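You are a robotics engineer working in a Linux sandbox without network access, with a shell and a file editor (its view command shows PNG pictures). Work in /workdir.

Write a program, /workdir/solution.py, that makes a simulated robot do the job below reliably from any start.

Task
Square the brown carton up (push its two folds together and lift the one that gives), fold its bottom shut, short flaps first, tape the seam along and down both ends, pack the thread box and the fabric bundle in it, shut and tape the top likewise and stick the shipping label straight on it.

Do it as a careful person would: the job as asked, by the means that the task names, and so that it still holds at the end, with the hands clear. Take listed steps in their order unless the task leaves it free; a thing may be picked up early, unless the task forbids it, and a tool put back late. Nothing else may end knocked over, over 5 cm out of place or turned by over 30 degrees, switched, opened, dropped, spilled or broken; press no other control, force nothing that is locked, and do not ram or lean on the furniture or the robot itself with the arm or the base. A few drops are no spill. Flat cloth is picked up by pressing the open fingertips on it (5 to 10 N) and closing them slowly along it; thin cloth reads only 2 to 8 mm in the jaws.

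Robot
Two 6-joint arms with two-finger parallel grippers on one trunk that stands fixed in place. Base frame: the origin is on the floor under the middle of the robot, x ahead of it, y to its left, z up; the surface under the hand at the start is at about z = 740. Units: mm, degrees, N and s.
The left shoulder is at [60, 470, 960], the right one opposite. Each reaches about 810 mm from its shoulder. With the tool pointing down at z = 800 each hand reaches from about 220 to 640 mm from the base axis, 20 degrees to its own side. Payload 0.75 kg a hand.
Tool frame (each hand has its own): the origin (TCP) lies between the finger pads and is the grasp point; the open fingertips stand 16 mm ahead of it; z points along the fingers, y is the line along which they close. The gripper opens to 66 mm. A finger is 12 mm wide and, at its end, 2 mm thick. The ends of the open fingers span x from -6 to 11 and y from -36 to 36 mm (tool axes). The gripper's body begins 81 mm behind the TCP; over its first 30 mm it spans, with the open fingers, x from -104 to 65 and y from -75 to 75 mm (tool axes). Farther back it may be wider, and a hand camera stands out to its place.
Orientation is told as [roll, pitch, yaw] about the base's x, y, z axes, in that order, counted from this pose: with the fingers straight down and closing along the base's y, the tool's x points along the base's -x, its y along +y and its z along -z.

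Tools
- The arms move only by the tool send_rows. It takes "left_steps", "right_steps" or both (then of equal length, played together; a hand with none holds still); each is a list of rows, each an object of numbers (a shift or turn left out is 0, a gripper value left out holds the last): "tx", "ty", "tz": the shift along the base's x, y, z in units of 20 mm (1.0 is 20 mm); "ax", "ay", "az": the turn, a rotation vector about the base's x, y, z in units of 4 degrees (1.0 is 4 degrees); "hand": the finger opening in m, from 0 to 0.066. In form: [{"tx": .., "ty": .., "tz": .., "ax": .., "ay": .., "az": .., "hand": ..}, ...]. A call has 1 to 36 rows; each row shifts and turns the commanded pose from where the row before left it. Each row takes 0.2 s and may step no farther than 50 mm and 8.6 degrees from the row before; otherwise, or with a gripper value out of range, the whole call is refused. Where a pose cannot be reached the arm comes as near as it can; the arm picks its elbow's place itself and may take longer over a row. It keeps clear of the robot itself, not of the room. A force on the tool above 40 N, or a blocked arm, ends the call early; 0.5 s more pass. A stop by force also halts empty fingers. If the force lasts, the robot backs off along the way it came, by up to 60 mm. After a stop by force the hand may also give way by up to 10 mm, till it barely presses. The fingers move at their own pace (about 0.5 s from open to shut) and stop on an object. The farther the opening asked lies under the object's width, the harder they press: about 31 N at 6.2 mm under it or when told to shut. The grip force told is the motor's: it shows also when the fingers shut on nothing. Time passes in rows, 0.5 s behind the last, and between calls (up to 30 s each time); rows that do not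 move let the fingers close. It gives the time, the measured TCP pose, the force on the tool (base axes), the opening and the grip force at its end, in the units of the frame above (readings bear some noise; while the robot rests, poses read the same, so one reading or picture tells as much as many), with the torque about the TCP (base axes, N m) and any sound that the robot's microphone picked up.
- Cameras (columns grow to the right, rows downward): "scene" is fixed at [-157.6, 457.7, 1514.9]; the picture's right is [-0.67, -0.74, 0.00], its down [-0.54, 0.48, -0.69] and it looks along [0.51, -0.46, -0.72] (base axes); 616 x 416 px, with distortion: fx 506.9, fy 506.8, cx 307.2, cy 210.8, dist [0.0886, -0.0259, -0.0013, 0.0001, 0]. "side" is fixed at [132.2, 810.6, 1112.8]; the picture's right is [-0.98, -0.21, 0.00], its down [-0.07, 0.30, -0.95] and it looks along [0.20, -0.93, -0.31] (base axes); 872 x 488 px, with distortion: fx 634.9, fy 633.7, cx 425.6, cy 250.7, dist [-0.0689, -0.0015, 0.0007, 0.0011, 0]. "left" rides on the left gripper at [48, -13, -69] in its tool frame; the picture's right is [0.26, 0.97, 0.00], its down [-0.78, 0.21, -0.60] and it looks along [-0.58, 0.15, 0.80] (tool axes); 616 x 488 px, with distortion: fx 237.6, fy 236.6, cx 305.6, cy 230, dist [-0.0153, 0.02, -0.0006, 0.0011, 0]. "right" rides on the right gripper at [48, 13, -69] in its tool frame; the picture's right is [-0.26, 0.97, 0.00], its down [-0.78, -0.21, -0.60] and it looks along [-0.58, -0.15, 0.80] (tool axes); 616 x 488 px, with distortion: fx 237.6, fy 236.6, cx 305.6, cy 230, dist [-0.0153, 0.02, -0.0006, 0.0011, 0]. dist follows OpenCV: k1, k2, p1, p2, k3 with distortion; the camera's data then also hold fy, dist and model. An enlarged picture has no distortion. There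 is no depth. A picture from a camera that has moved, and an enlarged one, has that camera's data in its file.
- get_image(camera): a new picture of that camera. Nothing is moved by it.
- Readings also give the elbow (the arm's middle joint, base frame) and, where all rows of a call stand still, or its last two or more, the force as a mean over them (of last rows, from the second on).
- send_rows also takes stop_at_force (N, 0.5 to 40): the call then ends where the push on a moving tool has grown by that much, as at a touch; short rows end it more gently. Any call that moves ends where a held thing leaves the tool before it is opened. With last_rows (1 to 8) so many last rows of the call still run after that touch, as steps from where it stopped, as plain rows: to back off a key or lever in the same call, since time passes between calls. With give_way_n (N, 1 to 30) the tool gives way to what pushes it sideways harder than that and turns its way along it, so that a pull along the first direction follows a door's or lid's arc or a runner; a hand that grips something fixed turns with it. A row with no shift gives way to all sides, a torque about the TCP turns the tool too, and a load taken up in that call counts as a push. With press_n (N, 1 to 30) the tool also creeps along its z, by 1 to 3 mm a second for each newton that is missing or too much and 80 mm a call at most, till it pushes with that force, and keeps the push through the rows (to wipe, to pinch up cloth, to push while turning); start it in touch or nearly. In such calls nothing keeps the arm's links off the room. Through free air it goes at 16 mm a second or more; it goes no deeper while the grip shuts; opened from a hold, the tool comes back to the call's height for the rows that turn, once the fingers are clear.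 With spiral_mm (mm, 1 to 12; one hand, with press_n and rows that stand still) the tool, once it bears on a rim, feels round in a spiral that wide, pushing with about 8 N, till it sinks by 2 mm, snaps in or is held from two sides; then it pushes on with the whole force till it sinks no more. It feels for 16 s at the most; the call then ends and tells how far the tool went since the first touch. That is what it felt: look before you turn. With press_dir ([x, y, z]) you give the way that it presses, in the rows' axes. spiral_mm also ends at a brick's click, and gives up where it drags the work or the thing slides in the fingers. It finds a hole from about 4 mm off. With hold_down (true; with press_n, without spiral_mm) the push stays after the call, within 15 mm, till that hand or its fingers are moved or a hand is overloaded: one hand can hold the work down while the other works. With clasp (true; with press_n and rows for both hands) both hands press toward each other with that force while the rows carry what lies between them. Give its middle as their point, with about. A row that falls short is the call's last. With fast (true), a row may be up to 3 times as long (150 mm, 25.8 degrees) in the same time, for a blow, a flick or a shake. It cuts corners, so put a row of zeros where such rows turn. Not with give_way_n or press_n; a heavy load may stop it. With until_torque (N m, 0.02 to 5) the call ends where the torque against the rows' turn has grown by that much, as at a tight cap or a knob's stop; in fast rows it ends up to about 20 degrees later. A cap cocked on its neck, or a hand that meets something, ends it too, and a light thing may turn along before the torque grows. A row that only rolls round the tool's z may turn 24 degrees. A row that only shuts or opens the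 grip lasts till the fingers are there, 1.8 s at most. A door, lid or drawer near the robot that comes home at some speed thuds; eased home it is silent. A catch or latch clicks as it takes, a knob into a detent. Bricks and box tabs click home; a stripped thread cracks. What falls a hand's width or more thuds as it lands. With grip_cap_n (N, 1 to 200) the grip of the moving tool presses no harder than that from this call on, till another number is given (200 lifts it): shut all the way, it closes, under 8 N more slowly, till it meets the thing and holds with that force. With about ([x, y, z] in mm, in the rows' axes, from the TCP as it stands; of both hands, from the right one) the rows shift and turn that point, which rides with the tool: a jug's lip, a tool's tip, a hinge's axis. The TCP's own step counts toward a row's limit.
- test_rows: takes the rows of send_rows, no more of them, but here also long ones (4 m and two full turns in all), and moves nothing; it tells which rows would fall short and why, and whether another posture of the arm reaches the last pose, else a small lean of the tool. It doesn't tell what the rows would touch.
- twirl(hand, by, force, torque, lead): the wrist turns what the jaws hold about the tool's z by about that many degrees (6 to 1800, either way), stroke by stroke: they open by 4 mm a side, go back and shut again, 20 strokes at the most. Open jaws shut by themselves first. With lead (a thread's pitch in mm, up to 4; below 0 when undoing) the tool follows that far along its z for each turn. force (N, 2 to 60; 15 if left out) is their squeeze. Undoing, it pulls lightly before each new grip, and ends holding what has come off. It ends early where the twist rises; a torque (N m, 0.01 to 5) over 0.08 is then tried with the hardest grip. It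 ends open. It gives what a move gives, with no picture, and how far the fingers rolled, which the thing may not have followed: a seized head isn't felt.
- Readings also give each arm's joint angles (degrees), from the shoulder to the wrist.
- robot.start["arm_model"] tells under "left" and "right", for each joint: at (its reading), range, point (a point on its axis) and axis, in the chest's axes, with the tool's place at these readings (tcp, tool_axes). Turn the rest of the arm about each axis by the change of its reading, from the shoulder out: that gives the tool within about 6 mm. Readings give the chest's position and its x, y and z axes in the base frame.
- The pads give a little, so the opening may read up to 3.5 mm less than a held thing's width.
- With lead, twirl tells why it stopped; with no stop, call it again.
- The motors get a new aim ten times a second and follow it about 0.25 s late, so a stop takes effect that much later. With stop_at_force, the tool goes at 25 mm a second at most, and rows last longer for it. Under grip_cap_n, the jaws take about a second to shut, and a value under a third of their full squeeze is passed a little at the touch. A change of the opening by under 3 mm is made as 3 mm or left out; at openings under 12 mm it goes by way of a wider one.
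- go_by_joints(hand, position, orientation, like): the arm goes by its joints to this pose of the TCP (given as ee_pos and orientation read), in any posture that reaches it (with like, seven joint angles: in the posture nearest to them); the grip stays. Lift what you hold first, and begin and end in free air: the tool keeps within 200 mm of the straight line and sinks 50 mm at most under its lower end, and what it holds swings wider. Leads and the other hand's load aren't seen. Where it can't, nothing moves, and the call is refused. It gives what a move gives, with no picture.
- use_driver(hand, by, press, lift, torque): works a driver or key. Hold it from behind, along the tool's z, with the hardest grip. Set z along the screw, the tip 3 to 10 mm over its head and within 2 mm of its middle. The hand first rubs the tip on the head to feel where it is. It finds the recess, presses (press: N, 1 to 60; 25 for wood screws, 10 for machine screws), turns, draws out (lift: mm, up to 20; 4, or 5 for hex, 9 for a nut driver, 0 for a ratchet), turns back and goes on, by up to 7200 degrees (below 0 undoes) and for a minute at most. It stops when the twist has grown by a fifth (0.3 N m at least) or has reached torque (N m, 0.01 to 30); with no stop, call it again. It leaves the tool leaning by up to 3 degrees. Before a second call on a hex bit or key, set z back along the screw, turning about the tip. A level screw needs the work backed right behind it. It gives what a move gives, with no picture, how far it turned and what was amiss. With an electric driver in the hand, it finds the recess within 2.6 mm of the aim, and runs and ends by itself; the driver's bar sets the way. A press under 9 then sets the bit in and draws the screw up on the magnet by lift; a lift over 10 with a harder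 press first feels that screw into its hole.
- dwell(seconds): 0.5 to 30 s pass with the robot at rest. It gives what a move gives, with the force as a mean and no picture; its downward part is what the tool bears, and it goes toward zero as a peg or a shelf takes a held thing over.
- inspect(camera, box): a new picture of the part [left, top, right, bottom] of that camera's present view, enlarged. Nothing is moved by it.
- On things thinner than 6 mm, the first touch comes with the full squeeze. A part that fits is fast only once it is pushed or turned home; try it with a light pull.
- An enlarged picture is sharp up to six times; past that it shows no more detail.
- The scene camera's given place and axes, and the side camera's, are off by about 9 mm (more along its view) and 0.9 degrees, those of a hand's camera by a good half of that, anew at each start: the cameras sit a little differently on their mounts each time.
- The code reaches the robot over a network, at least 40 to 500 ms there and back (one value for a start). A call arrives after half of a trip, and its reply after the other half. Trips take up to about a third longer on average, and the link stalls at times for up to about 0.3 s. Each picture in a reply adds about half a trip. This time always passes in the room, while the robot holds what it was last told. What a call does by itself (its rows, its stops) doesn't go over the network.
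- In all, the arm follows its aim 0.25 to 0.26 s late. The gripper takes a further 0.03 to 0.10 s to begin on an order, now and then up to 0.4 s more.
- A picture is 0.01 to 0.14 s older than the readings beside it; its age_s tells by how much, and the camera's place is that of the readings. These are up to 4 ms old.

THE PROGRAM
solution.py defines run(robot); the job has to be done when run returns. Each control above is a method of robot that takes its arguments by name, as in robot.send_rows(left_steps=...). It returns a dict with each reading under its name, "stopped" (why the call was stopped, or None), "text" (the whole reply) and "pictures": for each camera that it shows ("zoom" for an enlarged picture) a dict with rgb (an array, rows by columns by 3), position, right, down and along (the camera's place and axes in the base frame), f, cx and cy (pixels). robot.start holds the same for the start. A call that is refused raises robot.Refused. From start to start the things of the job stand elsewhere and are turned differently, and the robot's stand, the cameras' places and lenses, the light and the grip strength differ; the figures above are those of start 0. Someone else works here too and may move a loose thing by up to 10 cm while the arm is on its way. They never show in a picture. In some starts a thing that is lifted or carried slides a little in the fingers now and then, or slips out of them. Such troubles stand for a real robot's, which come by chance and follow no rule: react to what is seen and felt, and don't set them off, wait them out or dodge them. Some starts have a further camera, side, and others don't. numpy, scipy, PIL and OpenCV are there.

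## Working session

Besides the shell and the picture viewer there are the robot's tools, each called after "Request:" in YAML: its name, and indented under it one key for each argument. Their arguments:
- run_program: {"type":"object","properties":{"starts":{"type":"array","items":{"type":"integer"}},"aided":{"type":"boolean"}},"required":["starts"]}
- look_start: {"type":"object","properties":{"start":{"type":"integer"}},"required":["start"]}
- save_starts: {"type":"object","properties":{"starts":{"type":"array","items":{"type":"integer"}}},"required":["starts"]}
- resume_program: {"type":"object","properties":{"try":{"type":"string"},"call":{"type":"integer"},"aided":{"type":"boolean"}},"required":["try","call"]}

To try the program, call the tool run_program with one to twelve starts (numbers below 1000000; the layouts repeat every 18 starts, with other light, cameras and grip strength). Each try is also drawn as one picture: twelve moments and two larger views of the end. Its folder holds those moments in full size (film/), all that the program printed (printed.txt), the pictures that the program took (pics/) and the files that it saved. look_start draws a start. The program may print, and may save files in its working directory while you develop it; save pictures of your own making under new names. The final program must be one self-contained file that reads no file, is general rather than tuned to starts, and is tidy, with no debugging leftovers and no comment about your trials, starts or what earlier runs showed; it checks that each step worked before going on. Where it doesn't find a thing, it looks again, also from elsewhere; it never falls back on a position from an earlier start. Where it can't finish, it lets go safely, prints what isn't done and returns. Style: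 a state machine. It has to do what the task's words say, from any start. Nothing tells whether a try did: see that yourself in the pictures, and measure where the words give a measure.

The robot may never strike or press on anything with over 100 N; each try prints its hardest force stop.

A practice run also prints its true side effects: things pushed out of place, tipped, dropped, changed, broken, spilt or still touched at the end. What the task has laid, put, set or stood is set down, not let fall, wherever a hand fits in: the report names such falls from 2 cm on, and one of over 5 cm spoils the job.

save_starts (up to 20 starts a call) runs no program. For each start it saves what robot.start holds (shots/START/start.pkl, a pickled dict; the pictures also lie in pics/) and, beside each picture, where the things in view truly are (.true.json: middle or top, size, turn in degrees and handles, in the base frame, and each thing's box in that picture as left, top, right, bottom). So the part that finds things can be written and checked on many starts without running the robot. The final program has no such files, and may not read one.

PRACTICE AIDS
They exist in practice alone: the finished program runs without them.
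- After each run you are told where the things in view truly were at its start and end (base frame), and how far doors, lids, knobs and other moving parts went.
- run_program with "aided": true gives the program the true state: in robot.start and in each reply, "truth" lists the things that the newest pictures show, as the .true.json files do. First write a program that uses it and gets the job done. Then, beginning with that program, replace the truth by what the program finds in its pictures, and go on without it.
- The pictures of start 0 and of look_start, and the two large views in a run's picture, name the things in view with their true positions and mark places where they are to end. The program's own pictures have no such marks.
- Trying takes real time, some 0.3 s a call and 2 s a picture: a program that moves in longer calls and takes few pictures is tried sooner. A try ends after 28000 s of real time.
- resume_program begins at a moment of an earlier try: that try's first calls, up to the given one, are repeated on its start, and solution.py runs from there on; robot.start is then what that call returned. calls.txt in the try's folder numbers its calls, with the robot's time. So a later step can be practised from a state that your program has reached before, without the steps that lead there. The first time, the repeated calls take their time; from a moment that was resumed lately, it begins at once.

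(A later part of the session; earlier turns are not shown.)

Request:
run_program:
  starts: [266,253,256,257,258,259,260,261,262,263,264,265]

```text
start 266: the program ran to its end; ended at 1390 s after 685 calls; force stops 0; side effects: none; picture: runs/107_start266/film.png
truly, at the start (base frame, mm): brown carton middle [379.0, 52.0, 742.0], turned -75.0 degrees; thread box middle [523.0, 310.0, 762.0], turned -128.0 degrees; brown carton inside top [335.0, 40.0, 818.0], turned -75.0 degrees; fabric bundle middle [493.0, -507.0, 759.0], turned 6.0 degrees; shipping label middle [662.0, 246.0, 815.0], turned -72.0 degrees; brown carton back bottom flap middle [331.0, -116.0, 751.0], turned to 0.0 degrees (shut 90.0, open 0.0); brown carton front bottom flap middle [293.0, 29.0, 742.0], turned to 0.0 degrees (shut 90.0, open 0.0); brown carton left bottom flap middle [289.0, 59.0, 748.0], turned to 0.0 degrees (shut 90.0, open 0.0); brown carton back wall middle [417.0, -93.0, 751.0], turned to 178.0 degrees (shut 90.0, open 0.0); brown carton left wall middle [371.0, 81.0, 748.0], turned to 2.0 degrees (shut 90.0, open 0.0); brown carton back top flap middle [503.0, -71.0, 751.0], turned to 0.0 degrees (shut 90.0, open 0.0); brown carton front top flap middle [464.0, 74.0, 742.0], turned to 0.0 degrees (shut 90.0, open 0.0); brown carton left top flap middle [453.0, 102.0, 748.0], turned to 0.0 degrees (shut 90.0, open 0.0)
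truly, at the end (base frame, mm): brown carton middle [378.0, -118.0, 792.0], turned 161.0 degrees; thread box middle [383.0, -88.0, 769.0], turned 162.0 degrees; brown carton inside top [403.0, -45.0, 748.0], turned 161.0 degrees; fabric bundle middle [415.0, -4.0, 766.0], turned -18.0 degrees; shipping label middle [662.0, 246.0, 815.0], turned -72.0 degrees; brown carton right top flap middle [340.0, -25.0, 842.0], turned to 85.3 degrees (shut 90.0, open 0.0); brown carton front top flap middle [376.0, -125.0, 881.0], turned to -11.0 degrees (shut 90.0, open 0.0); brown carton left top flap middle [471.0, -67.0, 840.0], turned to 88.7 degrees (shut 90.0, open 0.0); brown carton back top flap middle [424.0, -3.0, 867.0], turned to 52.1 degrees (shut 90.0, open 0.0); brown carton right wall middle [304.0, -11.0, 792.0], turned to 92.3 degrees (shut 90.0, open 0.0); brown carton left wall middle [507.0, -80.0, 792.0], turned to 92.3 degrees (shut 90.0, open 0.0); brown carton back wall middle [433.0, 26.0, 792.0], turned to 87.7 degrees (shut 90.0, open 0.0); brown carton right bottom flap middle [340.0, -25.0, 745.0], turned to 89.7 degrees (shut 90.0, open 0.0); brown carton left bottom flap middle [471.0, -67.0, 745.0], turned to 89.7 degrees (shut 90.0, open 0.0); brown carton front bottom flap middle [390.0, -82.0, 742.0], turned to 90.0 degrees (shut 90.0, open 0.0); brown carton back bottom flap middle [421.0, -10.0, 742.0], turned to 90.0 degrees (shut 90.0, open 0.0)
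truly, parts that move: brown carton back bottom flap turns from 90 (shut) to 0 (open) degrees: 0 at the start, -48.8 to 90.3 on the way, 90 at the end; brown carton front bottom flap turns from 90 (shut) to 0 (open) degrees: 0 at the start, -71.8 to 90.3 on the way, 90 at the end; brown carton left bottom flap turns from 90 (shut) to 0 (open) degrees: 0 at the start, -20.3 to 130.5 on the way, 89.7 at the end; brown carton back wall turns from 90 (shut) to 0 (open) degrees: 178 at the start, 45 to 178 on the way, 87.7 at the end; brown carton left wall turns from 90 (shut) to 0 (open) degrees: 2 at the start, 2 to 135 on the way, 92.3 at the end; brown carton back top flap turns from 90 (shut) to 0 (open) degrees: 0 at the start, -48.4 to 90.5 on the way, 52.1 at the end; brown carton front top flap turns from 90 (shut) to 0 (open) degrees: 0 at the start, -70 to 4.1 on the way, -11 at the end; brown carton left top flap turns from 90 (shut) to 0 (open) degrees: 0 at the start, 0 to 118.8 on the way, 88.7 at the end
fold_long_flaps: missed the left flap
line_up_gun: the tape gun does not sit in the hand as it should
line_up_gun: the tape gun does not sit in the hand as it should
line_up_gun: the tape gun does not sit in the hand as it should
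line_up_gun: the tape gun does not sit in the hand as it should
line_up_gun: the tape gun does not sit in the hand as it should
line_up_gun: the tape gun does not sit in the hand as it should
line_up_gun: the tape gun does not sit in the hand as it should
hand_over: tried too often
Not done: the top is not shut and taped; the label is not stuck on

start 253: the program ran to its end; ended at 948 s after 467 calls; force stops 0; side effects: none; picture: runs/107_start253/film.png
truly, at the start (base frame, mm): brown carton middle [485.0, -9.0, 742.0], turned -106.0 degrees; thread box middle [454.0, 324.0, 762.0], turned 162.0 degrees; brown carton inside top [442.0, 4.0, 818.0], turned -106.0 degrees; fabric bundle middle [552.0, -442.0, 759.0], turned -10.0 degrees; shipping label middle [647.0, 343.0, 815.0], turned -94.0 degrees; brown carton back bottom flap middle [357.0, -127.0, 751.0], turned to 0.0 degrees (shut 90.0, open 0.0); brown carton right bottom flap middle [353.0, -157.0, 744.0], turned to -0.0 degrees (shut 90.0, open 0.0); brown carton back wall middle [443.0, -153.0, 751.0], turned to 178.0 degrees (shut 90.0, open 0.0); brown carton front bottom flap middle [400.0, 16.0, 742.0], turned to 0.0 degrees (shut 90.0, open 0.0); brown carton right wall middle [434.0, -182.0, 744.0], turned to 2.0 degrees (shut 90.0, open 0.0); brown carton left bottom flap middle [412.0, 44.0, 748.0], turned to 0.0 degrees (shut 90.0, open 0.0); brown carton left wall middle [494.0, 20.0, 748.0], turned to 2.0 degrees (shut 90.0, open 0.0); brown carton back top flap middle [528.0, -178.0, 751.0], turned to 0.0 degrees (shut 90.0, open 0.0); brown carton front top flap middle [570.0, -34.0, 742.0], turned to 0.0 degrees (shut 90.0, open 0.0); brown carton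 left top flap middle [575.0, -4.0, 748.0], turned to 0.0 degrees (shut 90.0, open 0.0); red tape gun middle [596.0, -310.0, 769.0], turned 0.0 degrees
truly, at the end (base frame, mm): brown carton middle [397.0, -105.0, 792.0], turned 160.0 degrees; thread box middle [410.0, -75.0, 769.0], turned 161.0 degrees; brown carton inside top [424.0, -33.0, 748.0], turned 160.0 degrees; fabric bundle middle [432.0, 11.0, 766.0], turned -20.0 degrees; shipping label middle [439.0, -8.0, 845.0], turned -110.0 degrees; brown carton front top flap middle [411.0, -69.0, 843.0], turned to 90.1 degrees (shut 90.0, open 0.0); brown carton right top flap middle [361.0, -11.0, 839.0], turned to 90.0 degrees (shut 90.0, open 0.0); brown carton back top flap middle [441.0, 2.0, 843.0], turned to 90.3 degrees (shut 90.0, open 0.0); brown carton right wall middle [326.0, 3.0, 792.0], turned to 91.7 degrees (shut 90.0, open 0.0); brown carton left top flap middle [491.0, -56.0, 839.0], turned to 90.0 degrees (shut 90.0, open 0.0); brown carton back wall middle [455.0, 38.0, 792.0], turned to 88.3 degrees (shut 90.0, open 0.0); brown carton right bottom flap middle [361.0, -11.0, 745.0], turned to 89.7 degrees (shut 90.0, open 0.0); brown carton front bottom flap middle [411.0, -69.0, 742.0], turned to 90.0 degrees (shut 90.0, open 0.0); brown carton left wall middle [526.0, -70.0, 792.0], turned to 91.7 degrees (shut 90.0, open 0.0); brown carton back bottom flap middle [441.0, 2.0, 742.0], turned to 90.0 degrees (shut 90.0, open 0.0); brown carton left bottom flap middle [491.0, -56.0, 745.0], turned to 89.7 degrees (shut 90.0, open 0.0)
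truly, parts that move: brown carton back bottom flap turns from 90 (shut) to 0 (open) degrees: 0 at the start, -48.4 to 90.3 on the way, 90 at the end; brown carton right bottom flap turns from 90 (shut) to 0 (open) degrees: -0 at the start, -18.6 to 134.2 on the way, 89.7 at the end; brown carton back wall turns from 90 (shut) to 0 (open) degrees: 178 at the start, 45 to 178 on the way, 88.3 at the end; brown carton front bottom flap turns from 90 (shut) to 0 (open) degrees: 0 at the start, -70.8 to 90.3 on the way, 90 at the end; brown carton right wall turns from 90 (shut) to 0 (open) degrees: 2 at the start, 2 to 135 on the way, 91.7 at the end; brown carton left bottom flap turns from 90 (shut) to 0 (open) degrees: 0 at the start, -17.2 to 129.6 on the way, 89.7 at the end; brown carton left wall turns from 90 (shut) to 0 (open) degrees: 2 at the start, 2 to 135 on the way, 91.7 at the end; brown carton back top flap turns from 90 (shut) to 0 (open) degrees: 0 at the start, -48.6 to 90.4 on the way, 90.3 at the end
Done.

start 256: the program ran to its end; ended at 936 s after 470 calls; force stops 0; side effects: none; picture: runs/107_start256/film.png
truly, at the start (base frame, mm): brown carton middle [479.0, -21.0, 742.0], turned -91.0 degrees; thread box middle [401.0, 275.0, 762.0], turned -87.0 degrees; brown carton inside top [434.0, -19.0, 818.0], turned -91.0 degrees; fabric bundle middle [572.0, -504.0, 759.0], turned 0.0 degrees; shipping label middle [614.0, 278.0, 815.0], turned -100.0 degrees; brown carton back bottom flap middle [386.0, -168.0, 751.0], turned to 0.0 degrees (shut 90.0, open 0.0); brown carton right bottom flap middle [389.0, -198.0, 744.0], turned to -0.0 degrees (shut 90.0, open 0.0); brown carton front bottom flap middle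 [390.0, -18.0, 742.0], turned to 0.0 degrees (shut 90.0, open 0.0); brown carton back wall middle [475.0, -170.0, 751.0], turned to 178.0 degrees (shut 90.0, open 0.0); brown carton left bottom flap middle [395.0, 12.0, 748.0], turned to 0.0 degrees (shut 90.0, open 0.0); brown carton left wall middle [480.0, 10.0, 748.0], turned to 2.0 degrees (shut 90.0, open 0.0); brown carton back top flap middle [564.0, -173.0, 751.0], turned to 0.0 degrees (shut 90.0, open 0.0); red tape gun middle [452.0, -366.0, 769.0], turned 9.0 degrees; brown carton front top flap middle [568.0, -23.0, 742.0], turned to 0.0 degrees (shut 90.0, open 0.0); brown carton left top flap middle [564.0, 7.0, 748.0], turned to 0.0 degrees (shut 90.0, open 0.0)
truly, at the end (base frame, mm): brown carton middle [417.0, -110.0, 792.0], turned 168.0 degrees; thread box middle [399.0, -77.0, 773.0], turned -9.0 degrees; brown carton inside top [433.0, -35.0, 748.0], turned 168.0 degrees; fabric bundle middle [435.0, 8.0, 766.0], turned -12.0 degrees; shipping label middle [441.0, -12.0, 845.0], turned -102.0 degrees; brown carton right top flap middle [368.0, -22.0, 839.0], turned to 90.0 degrees (shut 90.0, open 0.0); brown carton front top flap middle [425.0, -73.0, 843.0], turned to 90.2 degrees (shut 90.0, open 0.0); brown carton back top flap middle [446.0, 2.0, 843.0], turned to 90.3 degrees (shut 90.0, open 0.0); brown carton right wall middle [331.0, -13.0, 792.0], turned to 91.8 degrees (shut 90.0, open 0.0); brown carton left top flap middle [503.0, -49.0, 839.0], turned to 90.0 degrees (shut 90.0, open 0.0); brown carton back wall middle [454.0, 39.0, 792.0], turned to 88.2 degrees (shut 90.0, open 0.0); brown carton right bottom flap middle [368.0, -22.0, 745.0], turned to 89.7 degrees (shut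 90.0, open 0.0); brown carton front bottom flap middle [425.0, -73.0, 742.0], turned to 90.0 degrees (shut 90.0, open 0.0); brown carton back bottom flap middle [446.0, 2.0, 742.0], turned to 90.0 degrees (shut 90.0, open 0.0); brown carton left wall middle [540.0, -58.0, 792.0], turned to 91.8 degrees (shut 90.0, open 0.0)
truly, parts that move: brown carton back bottom flap turns from 90 (shut) to 0 (open) degrees: 0 at the start, -48.9 to 90.3 on the way, 90 at the end; brown carton right bottom flap turns from 90 (shut) to 0 (open) degrees: -0 at the start, -18.5 to 132.1 on the way, 89.7 at the end; brown carton front bottom flap turns from 90 (shut) to 0 (open) degrees: 0 at the start, -71.1 to 90.3 on the way, 90 at the end; brown carton back wall turns from 90 (shut) to 0 (open) degrees: 178 at the start, 45 to 178 on the way, 88.2 at the end; brown carton left bottom flap turns from 90 (shut) to 0 (open) degrees: 0 at the start, -17.4 to 133 on the way, 89.7 at the end; brown carton left wall turns from 90 (shut) to 0 (open) degrees: 2 at the start, 2 to 135 on the way, 91.8 at the end; brown carton back top flap turns from 90 (shut) to 0 (open) degrees: 0 at the start, -48.9 to 90.3 on the way, 90.3 at the end; brown carton front top flap turns from 90 (shut) to 0 (open) degrees: 0 at the start, -70 to 90.3 on the way, 90.2 at the end
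pack: missed the thread box
Done.

start 257: the program ran to its end; ended at 955 s after 489 calls; force stops 0; side effects: none; picture: runs/107_start257/film.png
truly, at the start (base frame, mm): brown carton middle [397.0, 39.0, 742.0], turned -74.0 degrees; thread box middle [403.0, 295.0, 762.0], turned -28.0 degrees; brown carton inside top [354.0, 27.0, 818.0], turned -74.0 degrees; fabric bundle middle [568.0, -511.0, 759.0], turned -1.0 degrees; shipping label middle [677.0, 245.0, 815.0], turned -60.0 degrees; brown carton back bottom flap middle [352.0, -129.0, 751.0], turned to 0.0 degrees (shut 90.0, open 0.0); brown carton back wall middle [437.0, -106.0, 751.0], turned to 178.0 degrees (shut 90.0, open 0.0); brown carton back top flap middle [523.0, -82.0, 751.0], turned to 0.0 degrees (shut 90.0, open 0.0); red tape gun middle [453.0, -343.0, 769.0], turned 15.0 degrees; brown carton left wall middle [389.0, 68.0, 748.0], turned to 2.0 degrees (shut 90.0, open 0.0); brown carton left bottom flap middle [307.0, 45.0, 748.0], turned to 0.0 degrees (shut 90.0, open 0.0); brown carton front bottom flap middle [311.0, 15.0, 742.0], turned to 0.0 degrees (shut 90.0, open 0.0); brown carton left top flap middle [470.0, 91.0, 748.0], turned to 0.0 degrees (shut 90.0, open 0.0); brown carton front top flap middle [482.0, 63.0, 742.0], turned to 0.0 degrees (shut 90.0, open 0.0); leaflet middle [765.0, -111.0, 873.0], turned -95.0 degrees
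truly, at the end (base frame, mm): brown carton middle [435.0, -101.0, 792.0], turned 172.0 degrees; thread box middle [432.0, -69.0, 769.0], turned -8.0 degrees; brown carton inside top [446.0, -25.0, 748.0], turned 172.0 degrees; fabric bundle middle [490.0, 13.0, 766.0], turned -10.0 degrees; shipping label middle [452.0, 1.0, 845.0], turned -99.0 degrees; brown carton right top flap middle [380.0, -16.0, 839.0], turned to 90.0 degrees (shut 90.0, open 0.0); brown carton front top flap middle [440.0, -63.0, 843.0], turned to 90.1 degrees (shut 90.0, open 0.0); brown carton back top flap middle [456.0, 13.0, 843.0], turned to 90.3 degrees (shut 90.0, open 0.0); brown carton right wall middle [342.0, -10.0, 792.0], turned to 91.6 degrees (shut 90.0, open 0.0); brown carton left top flap middle [516.0, -34.0, 839.0], turned to 90.0 degrees (shut 90.0, open 0.0); brown carton back wall middle [461.0, 50.0, 792.0], turned to 88.4 degrees (shut 90.0, open 0.0); brown carton right bottom flap middle [380.0, -16.0, 745.0], turned to 89.7 degrees (shut 90.0, open 0.0); brown carton front bottom flap middle [440.0, -63.0, 742.0], turned to 90.0 degrees (shut 90.0, open 0.0); brown carton back bottom flap middle [456.0, 13.0, 742.0], turned to 90.0 degrees (shut 90.0, open 0.0); brown carton left wall middle [554.0, -41.0, 792.0], turned to 91.6 degrees (shut 90.0, open 0.0)
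truly, parts that move: brown carton back bottom flap turns from 90 (shut) to 0 (open) degrees: 0 at the start, -47.7 to 90.3 on the way, 90 at the end; brown carton back wall turns from 90 (shut) to 0 (open) degrees: 178 at the start, 45 to 178 on the way, 88.4 at the end; brown carton back top flap turns from 90 (shut) to 0 (open) degrees: 0 at the start, -49 to 90.3 on the way, 90.3 at the end; brown carton left wall turns from 90 (shut) to 0 (open) degrees: 2 at the start, 2 to 135 on the way, 91.6 at the end; brown carton left bottom flap turns from 90 (shut) to 0 (open) degrees: 0 at the start, -18 to 135.2 on the way, 89.7 at the end; brown carton front bottom flap turns from 90 (shut) to 0 (open) degrees: 0 at the start, -69.8 to 90.3 on the way, 90 at the end; brown carton left top flap turns from 90 (shut) to 0 (open) degrees: 0 at the start, -3.6 to 121.8 on the way, 90 at the end; brown carton front top flap turns from 90 (shut) to 0 (open) degrees: 0 at the start, -70 to 90.3 on the way, 90.1 at the end
Done.

start 258: the program ran to its end; ended at 998 s after 485 calls; force stops 0; side effects: none; picture: runs/107_start258/film.png
truly, at the start (base frame, mm): brown carton middle [474.0, 30.0, 742.0], turned -80.0 degrees; thread box middle [564.0, 232.0, 762.0], turned -7.0 degrees; brown carton inside top [430.0, 22.0, 818.0], turned -80.0 degrees; fabric bundle middle [538.0, -492.0, 759.0], turned 11.0 degrees; shipping label middle [690.0, 297.0, 815.0], turned -93.0 degrees; brown carton back bottom flap middle [413.0, -134.0, 751.0], turned to 0.0 degrees (shut 90.0, open 0.0); brown carton right bottom flap middle [422.0, -162.0, 744.0], turned to -0.0 degrees (shut 90.0, open 0.0); brown carton back wall middle [501.0, -118.0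, 751.0], turned to 178.0 degrees (shut 90.0, open 0.0); brown carton right wall middle [506.0, -148.0, 744.0], turned to 2.0 degrees (shut 90.0, open 0.0); brown carton front bottom flap middle [387.0, 14.0, 742.0], turned to 0.0 degrees (shut 90.0, open 0.0); brown carton right top flap middle [590.0, -132.0, 744.0], turned to -0.0 degrees (shut 90.0, open 0.0); brown carton back top flap middle [588.0, -102.0, 751.0], turned to 0.0 degrees (shut 90.0, open 0.0); brown carton left bottom flap middle [385.0, 44.0, 748.0], turned to 0.0 degrees (shut 90.0, open 0.0); red tape gun middle [554.0, -371.0, 769.0], turned 2.0 degrees; brown carton left wall middle [469.0, 59.0, 748.0], turned to 2.0 degrees (shut 90.0, open 0.0); brown carton front top flap middle [562.0, 45.0, 742.0], turned to 0.0 degrees (shut 90.0, open 0.0)
truly, at the end (base frame, mm): brown carton middle [425.0, -108.0, 792.0], turned 167.0 degrees; thread box middle [430.0, -78.0, 769.0], turned -11.0 degrees; brown carton inside top [442.0, -34.0, 748.0], turned 167.0 degrees; fabric bundle middle [447.0, 9.0, 766.0], turned -15.0 degrees; shipping label middle [451.0, -1.0, 845.0], turned -102.0 degrees; brown carton right top flap middle [377.0, -20.0, 839.0], turned to 90.0 degrees (shut 90.0, open 0.0); brown carton front top flap middle [433.0, -71.0, 843.0], turned to 90.0 degrees (shut 90.0, open 0.0); brown carton back top flap middle [455.0, 3.0, 843.0], turned to 90.3 degrees (shut 90.0, open 0.0); brown carton right wall middle [340.0, -10.0, 792.0], turned to 91.7 degrees (shut 90.0, open 0.0); brown carton left top flap middle [511.0, -48.0, 839.0], turned to 90.0 degrees (shut 90.0, open 0.0); brown carton back wall middle [464.0, 40.0, 792.0], turned to 88.3 degrees (shut 90.0, open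 0.0); brown carton right bottom flap middle [377.0, -20.0, 745.0], turned to 89.7 degrees (shut 90.0, open 0.0); brown carton front bottom flap middle [433.0, -71.0, 742.0], turned to 90.0 degrees (shut 90.0, open 0.0); brown carton back bottom flap middle [455.0, 3.0, 742.0], turned to 90.0 degrees (shut 90.0, open 0.0); brown carton left wall middle [548.0, -58.0, 792.0], turned to 91.7 degrees (shut 90.0, open 0.0)
truly, parts that move: brown carton back bottom flap turns from 90 (shut) to 0 (open) degrees: 0 at the start, -48.9 to 90.3 on the way, 90 at the end; brown carton right bottom flap turns from 90 (shut) to 0 (open) degrees: -0 at the start, -17.6 to 134.9 on the way, 89.7 at the end; brown carton back wall turns from 90 (shut) to 0 (open) degrees: 178 at the start, 45 to 178 on the way, 88.3 at the end; brown carton right wall turns from 90 (shut) to 0 (open) degrees: 2 at the start, 2 to 135 on the way, 91.7 at the end; brown carton front bottom flap turns from 90 (shut) to 0 (open) degrees: 0 at the start, -71.2 to 90.3 on the way, 90 at the end; brown carton right top flap turns from 90 (shut) to 0 (open) degrees: -0 at the start, -0 to 117.8 on the way, 90 at the end; brown carton back top flap turns from 90 (shut) to 0 (open) degrees: 0 at the start, -49.1 to 90.4 on the way, 90.3 at the end; brown carton left bottom flap turns from 90 (shut) to 0 (open) degrees: 0 at the start, -19.5 to 134.3 on the way, 89.7 at the end
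Done.

start 259: the program ran to its end; ended at 999 s after 456 calls; force stops 0; side effects: none; picture: runs/107_start259/film.png
truly, at the start (base frame, mm): brown carton middle [472.0, 78.0, 742.0], turned -89.0 degrees; thread box middle [398.0, 299.0, 762.0], turned -66.0 degrees; brown carton inside top [427.0, 77.0, 818.0], turned -89.0 degrees; fabric bundle middle [520.0, -457.0, 759.0], turned -173.0 degrees; shipping label middle [639.0, 310.0, 815.0], turned -102.0 degrees; brown carton back bottom flap middle [386.0, -74.0, 751.0], turned to 0.0 degrees (shut 90.0, open 0.0); brown carton back wall middle [474.0, -72.0, 751.0], turned to 178.0 degrees (shut 90.0, open 0.0); brown carton left bottom flap middle [386.0, 106.0, 748.0], turned to 0.0 degrees (shut 90.0, open 0.0); brown carton front bottom flap middle [383.0, 76.0, 742.0], turned to 0.0 degrees (shut 90.0, open 0.0); brown carton left wall middle [471.0, 108.0, 748.0], turned to 2.0 degrees (shut 90.0, open 0.0); brown carton back top flap middle [563.0, -71.0, 751.0], turned to 0.0 degrees (shut 90.0, open 0.0); brown carton left top flap middle [556.0, 109.0, 748.0], turned to 0.0 degrees (shut 90.0, open 0.0); brown carton front top flap middle [561.0, 79.0, 742.0], turned to 0.0 degrees (shut 90.0, open 0.0); red tape gun middle [582.0, -319.0, 769.0], turned -1.0 degrees
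truly, at the end (base frame, mm): brown carton middle [460.0, -113.0, 792.0], turned 164.0 degrees; thread box middle [463.0, -79.0, 769.0], turned -13.0 degrees; brown carton inside top [480.0, -39.0, 748.0], turned 164.0 degrees; fabric bundle middle [487.0, 7.0, 766.0], turned 165.0 degrees; shipping label middle [492.0, -9.0, 845.0], turned -105.0 degrees; brown carton right top flap middle [416.0, -22.0, 839.0], turned to 90.0 degrees (shut 90.0, open 0.0); brown carton front top flap middle [470.0, -76.0, 843.0], turned to 90.0 degrees (shut 90.0, open 0.0); brown carton right wall middle [380.0, -10.0, 792.0], turned to 91.7 degrees (shut 90.0, open 0.0); brown carton back top flap middle [495.0, -3.0, 843.0], turned to 90.3 degrees (shut 90.0, open 0.0); brown carton left top flap middle [549.0, -57.0, 839.0], turned to 90.0 degrees (shut 90.0, open 0.0); brown carton back wall middle [505.0, 34.0, 792.0], turned to 88.3 degrees (shut 90.0, open 0.0); brown carton front bottom flap middle [470.0, -76.0, 742.0], turned to 90.0 degrees (shut 90.0, open 0.0)
truly, parts that move: brown carton back bottom flap turns from 90 (shut) to 0 (open) degrees: 0 at the start, -48.8 to 90.4 on the way, 90 at the end; brown carton back wall turns from 90 (shut) to 0 (open) degrees: 178 at the start, 45 to 178 on the way, 88.3 at the end; brown carton left bottom flap turns from 90 (shut) to 0 (open) degrees: 0 at the start, -18.8 to 134 on the way, 89.7 at the end; brown carton front bottom flap turns from 90 (shut) to 0 (open) degrees: 0 at the start, -72 to 90.3 on the way, 90 at the end; brown carton left wall turns from 90 (shut) to 0 (open) degrees: 2 at the start, 2 to 135 on the way, 91.7 at the end; brown carton back top flap turns from 90 (shut) to 0 (open) degrees: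 0 at the start, -48.8 to 90.4 on the way, 90.3 at the end; brown carton left top flap turns from 90 (shut) to 0 (open) degrees: 0 at the start, 0 to 117.1 on the way, 90 at the end; brown carton front top flap turns from 90 (shut) to 0 (open) degrees: 0 at the start, -70.1 to 90.3 on the way, 90 at the end
Done.

start 260: the program ran to its end; ended at 990 s after 459 calls; force stops 0; side effects: none; picture: runs/107_start260/film.png
truly, at the start (base frame, mm): brown carton middle [445.0, 10.0, 742.0], turned -90.0 degrees; thread box middle [351.0, 240.0, 762.0], turned 161.0 degrees; brown carton inside top [400.0, 10.0, 818.0], turned -90.0 degrees; fabric bundle middle [565.0, -490.0, 759.0], turned 2.0 degrees; shipping label middle [585.0, 275.0, 815.0], turned -90.0 degrees; brown carton left bottom flap middle [360.0, 40.0, 748.0], turned to 0.0 degrees (shut 90.0, open 0.0); brown carton back bottom flap middle [356.0, -140.0, 751.0], turned to 0.0 degrees (shut 90.0, open 0.0); brown carton right bottom flap middle [360.0, -170.0, 744.0], turned to -0.0 degrees (shut 90.0, open 0.0); brown carton front bottom flap middle [356.0, 10.0, 742.0], turned to 0.0 degrees (shut 90.0, open 0.0); brown carton back wall middle [445.0, -140.0, 751.0], turned to 178.0 degrees (shut 90.0, open 0.0); brown carton right wall middle [445.0, -170.0, 744.0], turned to 2.0 degrees (shut 90.0, open 0.0); brown carton left wall middle [445.0, 40.0, 748.0], turned to 2.0 degrees (shut 90.0, open 0.0); brown carton back top flap middle [534.0, -140.0, 751.0], turned to 0.0 degrees (shut 90.0, open 0.0); red tape gun middle [474.0, -366.0, 769.0], turned 10.0 degrees; brown carton left top flap middle [530.0, 40.0, 748.0], turned to 0.0 degrees (shut 90.0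, open 0.0); brown carton front top flap middle [534.0, 10.0, 742.0], turned to 0.0 degrees (shut 90.0, open 0.0)
truly, at the end (base frame, mm): brown carton middle [402.0, -107.0, 792.0], turned 167.0 degrees; thread box middle [404.0, -76.0, 769.0], turned 167.0 degrees; brown carton inside top [420.0, -32.0, 748.0], turned 167.0 degrees; fabric bundle middle [430.0, 10.0, 766.0], turned -14.0 degrees; shipping label middle [431.0, -6.0, 845.0], turned -103.0 degrees; brown carton right top flap middle [355.0, -18.0, 839.0], turned to 90.0 degrees (shut 90.0, open 0.0); brown carton front top flap middle [411.0, -70.0, 843.0], turned to 90.2 degrees (shut 90.0, open 0.0); brown carton back top flap middle [433.0, 4.0, 843.0], turned to 90.3 degrees (shut 90.0, open 0.0); brown carton right wall middle [318.0, -8.0, 792.0], turned to 91.7 degrees (shut 90.0, open 0.0); brown carton left top flap middle [489.0, -47.0, 839.0], turned to 90.0 degrees (shut 90.0, open 0.0); brown carton back wall middle [442.0, 41.0, 792.0], turned to 88.3 degrees (shut 90.0, open 0.0); brown carton right bottom flap middle [355.0, -18.0, 745.0], turned to 89.7 degrees (shut 90.0, open 0.0); brown carton front bottom flap middle [411.0, -70.0, 742.0], turned to 90.0 degrees (shut 90.0, open 0.0); brown carton left wall middle [526.0, -57.0, 792.0], turned to 91.7 degrees (shut 90.0, open 0.0); brown carton back bottom flap middle [433.0, 4.0, 742.0], turned to 90.0 degrees (shut 90.0, open 0.0)
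truly, parts that move: brown carton left bottom flap turns from 90 (shut) to 0 (open) degrees: 0 at the start, -20.4 to 131.1 on the way, 89.7 at the end; brown carton back bottom flap turns from 90 (shut) to 0 (open) degrees: 0 at the start, -50.1 to 90.4 on the way, 90 at the end; brown carton right bottom flap turns from 90 (shut) to 0 (open) degrees: -0 at the start, -17.5 to 139.6 on the way, 89.7 at the end; brown carton front bottom flap turns from 90 (shut) to 0 (open) degrees: 0 at the start, -71.5 to 90.3 on the way, 90 at the end; brown carton back wall turns from 90 (shut) to 0 (open) degrees: 178 at the start, 45 to 178 on the way, 88.3 at the end; brown carton right wall turns from 90 (shut) to 0 (open) degrees: 2 at the start, 2 to 135 on the way, 91.7 at the end; brown carton left wall turns from 90 (shut) to 0 (open) degrees: 2 at the start, 2 to 135 on the way, 91.7 at the end; brown carton back top flap turns from 90 (shut) to 0 (open) degrees: 0 at the start, -49.8 to 90.3 on the way, 90.3 at the end
Done.

start 261: the program ran to its end; ended at 1096 s after 546 calls; force stops 0; side effects: none; picture: runs/107_start261/film.png
truly, at the start (base frame, mm): brown carton middle [390.0, 3.0, 742.0], turned -111.0 degrees; thread box middle [341.0, 289.0, 762.0], turned -83.0 degrees; brown carton inside top [348.0, 19.0, 818.0], turned -111.0 degrees; fabric bundle middle [465.0, -490.0, 759.0], turned 2.0 degrees; shipping label middle [485.0, 275.0, 815.0], turned -90.0 degrees; brown carton back wall middle [337.0, -137.0, 751.0], turned to 178.0 degrees (shut 90.0, open 0.0); label feeder middle [511.0, 275.0, 777.0], turned -90.0 degrees; brown carton back bottom flap middle [254.0, -106.0, 751.0], turned to 0.0 degrees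 (shut 90.0, open 0.0); brown carton back top flap middle [420.0, -169.0, 751.0], turned to 0.0 degrees (shut 90.0, open 0.0); brown carton left wall middle [401.0, 31.0, 748.0], turned to 2.0 degrees (shut 90.0, open 0.0); brown carton front bottom flap middle [307.0, 34.0, 742.0], turned to 0.0 degrees (shut 90.0, open 0.0); brown carton front top flap middle [473.0, -29.0, 742.0], turned to 0.0 degrees (shut 90.0, open 0.0); brown carton left bottom flap middle [321.0, 61.0, 748.0], turned to 0.0 degrees (shut 90.0, open 0.0); brown carton left top flap middle [480.0, 1.0, 748.0], turned to 0.0 degrees (shut 90.0, open 0.0); red tape gun middle [374.0, -366.0, 769.0], turned 10.0 degrees; leaflet middle [704.0, -65.0, 873.0], turned -90.0 degrees
truly, at the end (base frame, mm): brown carton middle [404.0, -121.0, 792.0], turned 165.0 degrees; thread box middle [406.0, -90.0, 769.0], turned -14.0 degrees; brown carton inside top [424.0, -47.0, 748.0], turned 165.0 degrees; fabric bundle middle [431.0, -6.0, 766.0], turned -15.0 degrees; shipping label middle [436.0, -25.0, 845.0], turned -105.0 degrees; brown carton right top flap middle [360.0, -30.0, 839.0], turned to 90.0 degrees (shut 90.0, open 0.0); brown carton front top flap middle [414.0, -84.0, 843.0], turned to 90.2 degrees (shut 90.0, open 0.0); brown carton back top flap middle [439.0, -10.0, 843.0], turned to 90.3 degrees (shut 90.0, open 0.0); brown carton right wall middle [323.0, -19.0, 792.0], turned to 91.7 degrees (shut 90.0, open 0.0); brown carton left top flap middle [493.0, -64.0, 839.0], turned to 90.0 degrees (shut 90.0, open 0.0); brown carton back wall middle [449.0, 26.0, 792.0], turned to 88.3 degrees (shut 90.0, open 0.0); brown carton front bottom flap middle [414.0, -84.0, 742.0], turned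 to 90.0 degrees (shut 90.0, open 0.0); brown carton left wall middle [529.0, -75.0, 792.0], turned to 91.7 degrees (shut 90.0, open 0.0); brown carton back bottom flap middle [439.0, -10.0, 742.0], turned to 90.0 degrees (shut 90.0, open 0.0); brown carton left bottom flap middle [493.0, -64.0, 745.0], turned to 89.7 degrees (shut 90.0, open 0.0)
truly, parts that move: brown carton back wall turns from 90 (shut) to 0 (open) degrees: 178 at the start, 45 to 178 on the way, 88.3 at the end; brown carton back bottom flap turns from 90 (shut) to 0 (open) degrees: 0 at the start, -47.4 to 90.3 on the way, 90 at the end; brown carton back top flap turns from 90 (shut) to 0 (open) degrees: 0 at the start, -47.7 to 90.3 on the way, 90.3 at the end; brown carton left wall turns from 90 (shut) to 0 (open) degrees: 2 at the start, 2 to 135 on the way, 91.7 at the end; brown carton front bottom flap turns from 90 (shut) to 0 (open) degrees: 0 at the start, -71.4 to 90.3 on the way, 90 at the end; brown carton front top flap turns from 90 (shut) to 0 (open) degrees: 0 at the start, -70.2 to 90.3 on the way, 90.2 at the end; brown carton left bottom flap turns from 90 (shut) to 0 (open) degrees: 0 at the start, -15.4 to 130.1 on the way, 89.7 at the end; brown carton left top flap turns from 90 (shut) to 0 (open) degrees: 0 at the start, 0 to 119 on the way, 90 at the end
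Done.

start 262: the program ran to its end; ended at 965 s after 487 calls; force stops 0; side effects: none; picture: runs/107_start262/film.png
truly, at the start (base frame, mm): brown carton middle [445.0, 10.0, 742.0], turned -90.0 degrees; thread box middle [379.0, 229.0, 762.0], turned 172.0 degrees; brown carton inside top [400.0, 10.0, 818.0], turned -90.0 degrees; fabric bundle middle [565.0, -490.0, 759.0], turned 2.0 degrees; shipping label middle [585.0, 275.0, 815.0], turned -90.0 degrees; brown carton back bottom flap middle [356.0, -140.0, 751.0], turned to 0.0 degrees (shut 90.0, open 0.0); brown carton right bottom flap middle [360.0, -170.0, 744.0], turned to -0.0 degrees (shut 90.0, open 0.0); brown carton back wall middle [445.0, -140.0, 751.0], turned to 178.0 degrees (shut 90.0, open 0.0); brown carton right wall middle [445.0, -170.0, 744.0], turned to 2.0 degrees (shut 90.0, open 0.0); brown carton back top flap middle [534.0, -140.0, 751.0], turned to 0.0 degrees (shut 90.0, open 0.0); red tape gun middle [474.0, -366.0, 769.0], turned 10.0 degrees; brown carton left bottom flap middle [360.0, 40.0, 748.0], turned to 0.0 degrees (shut 90.0, open 0.0); brown carton front bottom flap middle [356.0, 10.0, 742.0], turned to 0.0 degrees (shut 90.0, open 0.0); brown carton left wall middle [445.0, 40.0, 748.0], turned to 2.0 degrees (shut 90.0, open 0.0); brown carton left top flap middle [530.0, 40.0, 748.0], turned to 0.0 degrees (shut 90.0, open 0.0); label feeder middle [611.0, 275.0, 777.0], turned -90.0 degrees
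truly, at the end (base frame, mm): brown carton middle [428.0, -112.0, 792.0], turned 170.0 degrees; thread box middle [424.0, -77.0, 769.0], turned 172.0 degrees; brown carton inside top [441.0, -37.0, 748.0], turned 170.0 degrees; fabric bundle middle [444.0, 7.0, 766.0], turned -11.0 degrees; shipping label middle [449.0, -9.0, 845.0], turned -100.0 degrees; brown carton right top flap middle [375.0, -26.0, 839.0], turned to 90.0 degrees (shut 90.0, open 0.0); brown carton front top flap middle [435.0, -75.0, 843.0], turned to 90.1 degrees (shut 90.0, open 0.0); brown carton back top flap middle [452.0, 1.0, 843.0], turned to 90.3 degrees (shut 90.0, open 0.0); brown carton right wall middle [338.0, -19.0, 792.0], turned to 91.7 degrees (shut 90.0, open 0.0); brown carton left top flap middle [511.0, -47.0, 839.0], turned to 90.0 degrees (shut 90.0, open 0.0); brown carton back wall middle [459.0, 38.0, 792.0], turned to 88.3 degrees (shut 90.0, open 0.0); brown carton right bottom flap middle [375.0, -26.0, 745.0], turned to 89.7 degrees (shut 90.0, open 0.0); brown carton front bottom flap middle [435.0, -75.0, 742.0], turned to 90.0 degrees (shut 90.0, open 0.0); brown carton left wall middle [549.0, -55.0, 792.0], turned to 91.7 degrees (shut 90.0, open 0.0); brown carton back bottom flap middle [452.0, 1.0, 742.0], turned to 90.0 degrees (shut 90.0, open 0.0)
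truly, parts that move: brown carton back bottom flap turns from 90 (shut) to 0 (open) degrees: 0 at the start, -48.5 to 90.3 on the way, 90 at the end; brown carton right bottom flap turns from 90 (shut) to 0 (open) degrees: -0 at the start, -18.7 to 137.4 on the way, 89.7 at the end; brown carton back wall turns from 90 (shut) to 0 (open) degrees: 178 at the start, 45 to 178 on the way, 88.3 at the end; brown carton right wall turns from 90 (shut) to 0 (open) degrees: 2 at the start, 2 to 135 on the way, 91.7 at the end; brown carton back top flap turns from 90 (shut) to 0 (open) degrees: 0 at the start, -49 to 90.3 on the way, 90.3 at the end; brown carton left bottom flap turns from 90 (shut) to 0 (open) degrees: 0 at the start, -17.4 to 130.6 on the way, 89.7 at the end; brown carton front bottom flap turns from 90 (shut) to 0 (open) degrees: 0 at the start, -70.8 to 90.3 on the way, 90 at the end; brown carton left wall turns from 90 (shut) to 0 (open) degrees: 2 at the start, 2 to 135 on the way, 91.7 at the end
Done.

start 263: the program ran to its end; ended at 1097 s after 452 calls; force stops 0; side effects: none; picture: runs/107_start263/film.png
truly, at the start (base frame, mm): brown carton middle [478.0, 29.0, 742.0], turned -173.0 degrees; thread box middle [363.0, 278.0, 762.0], turned -160.0 degrees; brown carton inside top [473.0, 73.0, 818.0], turned -173.0 degrees; fabric bundle middle [465.0, -490.0, 759.0], turned 2.0 degrees; shipping label middle [485.0, 275.0, 815.0], turned -90.0 degrees; brown carton back bottom flap middle [319.0, 99.0, 751.0], turned to 0.0 degrees (shut 90.0, open 0.0); brown carton back top flap middle [340.0, -77.0, 751.0], turned to 0.0 degrees (shut 90.0, open 0.0); brown carton right bottom flap middle [289.0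, 92.0, 744.0], turned to -0.0 degrees (shut 90.0, open 0.0); brown carton back wall middle [329.0, 11.0, 751.0], turned to 178.0 degrees (shut 90.0, open 0.0); brown carton front bottom flap middle [468.0, 117.0, 742.0], turned to 0.0 degrees (shut 90.0, open 0.0); brown carton left bottom flap middle [498.0, 117.0, 748.0], turned to 0.0 degrees (shut 90.0, open 0.0); brown carton front top flap middle [489.0, -59.0, 742.0], turned to 0.0 degrees (shut 90.0, open 0.0); label feeder middle [511.0, 275.0, 777.0], turned -90.0 degrees; brown carton left top flap middle [518.0, -52.0, 748.0], turned to 0.0 degrees (shut 90.0, open 0.0); brown carton left wall middle [508.0, 32.0, 748.0], turned to 2.0 degrees (shut 90.0, open 0.0); red tape gun middle [374.0, -366.0, 769.0], turned 10.0 degrees
truly, at the end (base frame, mm): brown carton middle [411.0, -111.0, 792.0], turned 165.0 degrees; thread box middle [416.0, -80.0, 769.0], turned 165.0 degrees; brown carton inside top [430.0, -37.0, 748.0], turned 165.0 degrees; fabric bundle middle [438.0, 6.0, 766.0], turned -15.0 degrees; shipping label middle [448.0, -14.0, 845.0], turned -106.0 degrees; brown carton right top flap middle [366.0, -21.0, 839.0], turned to 90.0 degrees (shut 90.0, open 0.0); brown carton front top flap middle [420.0, -74.0, 843.0], turned to 90.1 degrees (shut 90.0, open 0.0); brown carton back top flap middle [445.0, -1.0, 843.0], turned to 90.3 degrees (shut 90.0, open 0.0); brown carton right wall middle [329.0, -10.0, 792.0], turned to 91.7 degrees (shut 90.0, open 0.0); brown carton left top flap middle [499.0, -54.0, 839.0], turned to 90.0 degrees (shut 90.0, open 0.0); brown carton back wall middle [455.0, 36.0, 792.0], turned to 88.3 degrees (shut 90.0, open 0.0); brown carton right bottom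 flap middle [366.0, -21.0, 745.0], turned to 89.7 degrees (shut 90.0, open 0.0); brown carton front bottom flap middle [420.0, -74.0, 742.0], turned to 90.0 degrees (shut 90.0, open 0.0); brown carton left wall middle [536.0, -65.0, 792.0], turned to 91.7 degrees (shut 90.0, open 0.0); brown carton back bottom flap middle [445.0, -1.0, 742.0], turned to 90.0 degrees (shut 90.0, open 0.0)
truly, parts that move: brown carton back bottom flap turns from 90 (shut) to 0 (open) degrees: 0 at the start, -46.5 to 90.3 on the way, 90 at the end; brown carton back top flap turns from 90 (shut) to 0 (open) degrees: 0 at the start, -48.3 to 90.3 on the way, 90.3 at the end; brown carton right bottom flap turns from 90 (shut) to 0 (open) degrees: -0 at the start, -18.6 to 137.2 on the way, 89.7 at the end; brown carton back wall turns from 90 (shut) to 0 (open) degrees: 178 at the start, 45 to 178 on the way, 88.3 at the end; brown carton front bottom flap turns from 90 (shut) to 0 (open) degrees: 0 at the start, -71.2 to 90.4 on the way, 90 at the end; brown carton left bottom flap turns from 90 (shut) to 0 (open) degrees: 0 at the start, -17.4 to 129.7 on the way, 89.7 at the end; brown carton front top flap turns from 90 (shut) to 0 (open) degrees: 0 at the start, -71.1 to 90.3 on the way, 90.1 at the end; brown carton left top flap turns from 90 (shut) to 0 (open) degrees: 0 at the start, 0 to 121.3 on the way, 90 at the end
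Done.

start 264: the program ran to its end; ended at 1094 s after 492 calls; force stops 0; side effects: none; picture: runs/107_start264/film.png
truly, at the start (base frame, mm): brown carton middle [411.0, 19.0, 742.0], turned -87.0 degrees; thread box middle [359.0, 307.0, 762.0], turned -58.0 degrees; brown carton inside top [366.0, 17.0, 818.0], turned -87.0 degrees; fabric bundle middle [584.0, -406.0, 759.0], turned -94.0 degrees; shipping label middle [485.0, 275.0, 815.0], turned -90.0 degrees; brown carton left bottom flap middle [325.0, 45.0, 748.0], turned to 0.0 degrees (shut 90.0, open 0.0); brown carton left wall middle [409.0, 49.0, 748.0], turned to 2.0 degrees (shut 90.0, open 0.0); brown carton front bottom flap middle [322.0, 15.0, 742.0], turned to 0.0 degrees (shut 90.0, open 0.0); brown carton left top flap middle [494.0, 53.0, 748.0], turned to 0.0 degrees (shut 90.0, open 0.0); brown carton back bottom flap middle [329.0, -135.0, 751.0], turned to 0.0 degrees (shut 90.0, open 0.0); label feeder middle [511.0, 275.0, 777.0], turned -90.0 degrees; brown carton front top flap middle [500.0, 23.0, 742.0], turned to 0.0 degrees (shut 90.0, open 0.0); brown carton right bottom flap middle [335.0, -165.0, 744.0], turned to -0.0 degrees (shut 90.0, open 0.0); brown carton back wall middle [418.0, -130.0, 751.0], turned to 178.0 degrees (shut 90.0, open 0.0); brown carton right wall middle [419.0, -161.0, 744.0], turned to 2.0 degrees (shut 90.0, open 0.0); brown carton back top flap middle [507.0, -126.0, 751.0], turned to 0.0 degrees (shut 90.0, open 0.0)
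truly, at the end (base frame, mm): brown carton middle [399.0, -116.0, 792.0], turned 161.0 degrees; thread box middle [409.0, -89.0, 769.0], turned -18.0 degrees; brown carton inside top [423.0, -43.0, 748.0], turned 161.0 degrees; fabric bundle middle [433.0, -3.0, 766.0], turned 161.0 degrees; shipping label middle [438.0, -16.0, 845.0], turned -109.0 degrees; brown carton front top flap middle [411.0, -80.0, 843.0], turned to 90.2 degrees (shut 90.0, open 0.0); brown carton right top flap middle [360.0, -23.0, 839.0], turned to 90.0 degrees (shut 90.0, open 0.0); brown carton back top flap middle [440.0, -8.0, 843.0], turned to 90.3 degrees (shut 90.0, open 0.0); brown carton right wall middle [324.0, -9.0, 792.0], turned to 91.7 degrees (shut 90.0, open 0.0); brown carton left top flap middle [491.0, -65.0, 839.0], turned to 90.0 degrees (shut 90.0, open 0.0); brown carton back wall middle [452.0, 28.0, 792.0], turned to 88.3 degrees (shut 90.0, open 0.0); brown carton right bottom flap middle [360.0, -23.0, 745.0], turned to 89.7 degrees (shut 90.0, open 0.0); brown carton front bottom flap middle [411.0, -80.0, 742.0], turned to 90.0 degrees (shut 90.0, open 0.0); brown carton left wall middle [527.0, -78.0, 792.0], turned to 91.7 degrees (shut 90.0, open 0.0); brown carton back bottom flap middle [440.0, -8.0, 742.0], turned to 90.0 degrees (shut 90.0, open 0.0); brown carton left bottom flap middle [491.0, -65.0, 745.0], turned to 89.7 degrees (shut 90.0, open 0.0)
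truly, parts that move: brown carton left bottom flap turns from 90 (shut) to 0 (open) degrees: 0 at the start, -19.2 to 132.4 on the way, 89.7 at the end; brown carton left wall turns from 90 (shut) to 0 (open) degrees: 2 at the start, 2 to 135 on the way, 91.7 at the end; brown carton front bottom flap turns from 90 (shut) to 0 (open) degrees: 0 at the start, -71.3 to 90.3 on the way, 90 at the end; brown carton left top flap turns from 90 (shut) to 0 (open) degrees: 0 at the start, 0 to 120.4 on the way, 90 at the end; brown carton back bottom flap turns from 90 (shut) to 0 (open) degrees: 0 at the start, -48.8 to 90.3 on the way, 90 at the end; brown carton front top flap turns from 90 (shut) to 0 (open) degrees: 0 at the start, -70.3 to 90.3 on the way, 90.2 at the end; brown carton right bottom flap turns from 90 (shut) to 0 (open) degrees: -0 at the start, -17.4 to 137.7 on the way, 89.7 at the end; brown carton back wall turns from 90 (shut) to 0 (open) degrees: 178 at the start, 45 to 178 on the way, 88.3 at the end
Done.

start 265: the program ran to its end; ended at 1015 s after 474 calls; force stops 0; side effects: none; picture: runs/107_start265/film.png
truly, at the start (base frame, mm): brown carton middle [445.0, 40.0, 742.0], turned -90.0 degrees; thread box middle [456.0, 277.0, 762.0], turned -112.0 degrees; brown carton inside top [400.0, 40.0, 818.0], turned -90.0 degrees; fabric bundle middle [491.0, -500.0, 759.0], turned -10.0 degrees; shipping label middle [684.0, 237.0, 815.0], turned -88.0 degrees; brown carton left bottom flap middle [360.0, 70.0, 748.0], turned to 0.0 degrees (shut 90.0, open 0.0); brown carton front bottom flap middle [356.0, 40.0, 742.0], turned to 0.0 degrees (shut 90.0, open 0.0); brown carton left wall middle [445.0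, 70.0, 748.0], turned to 2.0 degrees (shut 90.0, open 0.0); brown carton left top flap middle [530.0, 70.0, 748.0], turned to 0.0 degrees (shut 90.0, open 0.0); brown carton back bottom flap middle [355.0, -110.0, 751.0], turned to 0.0 degrees (shut 90.0, open 0.0); brown carton right bottom flap middle [359.0, -140.0, 744.0], turned to -0.0 degrees (shut 90.0, open 0.0); brown carton front top flap middle [534.0, 39.0, 742.0], turned to 0.0 degrees (shut 90.0, open 0.0); brown carton back wall middle [444.0, -110.0, 751.0], turned to 178.0 degrees (shut 90.0, open 0.0); brown carton right wall middle [444.0, -140.0, 744.0], turned to 2.0 degrees (shut 90.0, open 0.0); brown carton back top flap middle [533.0, -111.0, 751.0], turned to 0.0 degrees (shut 90.0, open 0.0); brown carton right top flap middle [529.0, -141.0, 744.0], turned to -0.0 degrees (shut 90.0, open 0.0)
truly, at the end (base frame, mm): brown carton middle [462.0, -119.0, 792.0], turned 167.0 degrees; thread box middle [467.0, -89.0, 769.0], turned -11.0 degrees; brown carton inside top [479.0, -45.0, 748.0], turned 167.0 degrees; fabric bundle middle [484.0, -5.0, 766.0], turned -15.0 degrees; shipping label middle [490.0, -20.0, 845.0], turned -104.0 degrees; brown carton right top flap middle [414.0, -31.0, 839.0], turned to 90.0 degrees (shut 90.0, open 0.0); brown carton front top flap middle [470.0, -82.0, 843.0], turned to 90.2 degrees (shut 90.0, open 0.0); brown carton right wall middle [377.0, -21.0, 792.0], turned to 91.7 degrees (shut 90.0, open 0.0); brown carton back top flap middle [492.0, -8.0, 843.0], turned to 90.3 degrees (shut 90.0, open 0.0); brown carton left top flap middle [548.0, -59.0, 839.0], turned to 90.0 degrees (shut 90.0, open 0.0); brown carton back wall middle [501.0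, 29.0, 792.0], turned to 88.3 degrees (shut 90.0, open 0.0); brown carton right bottom flap middle [414.0, -31.0, 745.0], turned to 89.7 degrees (shut 90.0, open 0.0); brown carton front bottom flap middle [470.0, -82.0, 742.0], turned to 90.0 degrees (shut 90.0, open 0.0)
truly, parts that move: brown carton left bottom flap turns from 90 (shut) to 0 (open) degrees: 0 at the start, -15.9 to 133.9 on the way, 89.7 at the end; brown carton front bottom flap turns from 90 (shut) to 0 (open) degrees: 0 at the start, -71.2 to 90.3 on the way, 90 at the end; brown carton left wall turns from 90 (shut) to 0 (open) degrees: 2 at the start, 2 to 135 on the way, 91.7 at the end; brown carton left top flap turns from 90 (shut) to 0 (open) degrees: 0 at the start, 0 to 119.6 on the way, 90 at the end; brown carton back bottom flap turns from 90 (shut) to 0 (open) degrees: 0 at the start, -49.3 to 90.3 on the way, 90 at the end; brown carton right bottom flap turns from 90 (shut) to 0 (open) degrees: -0 at the start, -19.1 to 138 on the way, 89.7 at the end; brown carton front top flap turns from 90 (shut) to 0 (open) degrees: 0 at the start, -70.3 to 90.3 on the way, 90.2 at the end; brown carton back wall turns from 90 (shut) to 0 (open) degrees: 178 at the start, 45 to 178 on the way, 88.3 at the end
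Done.
```

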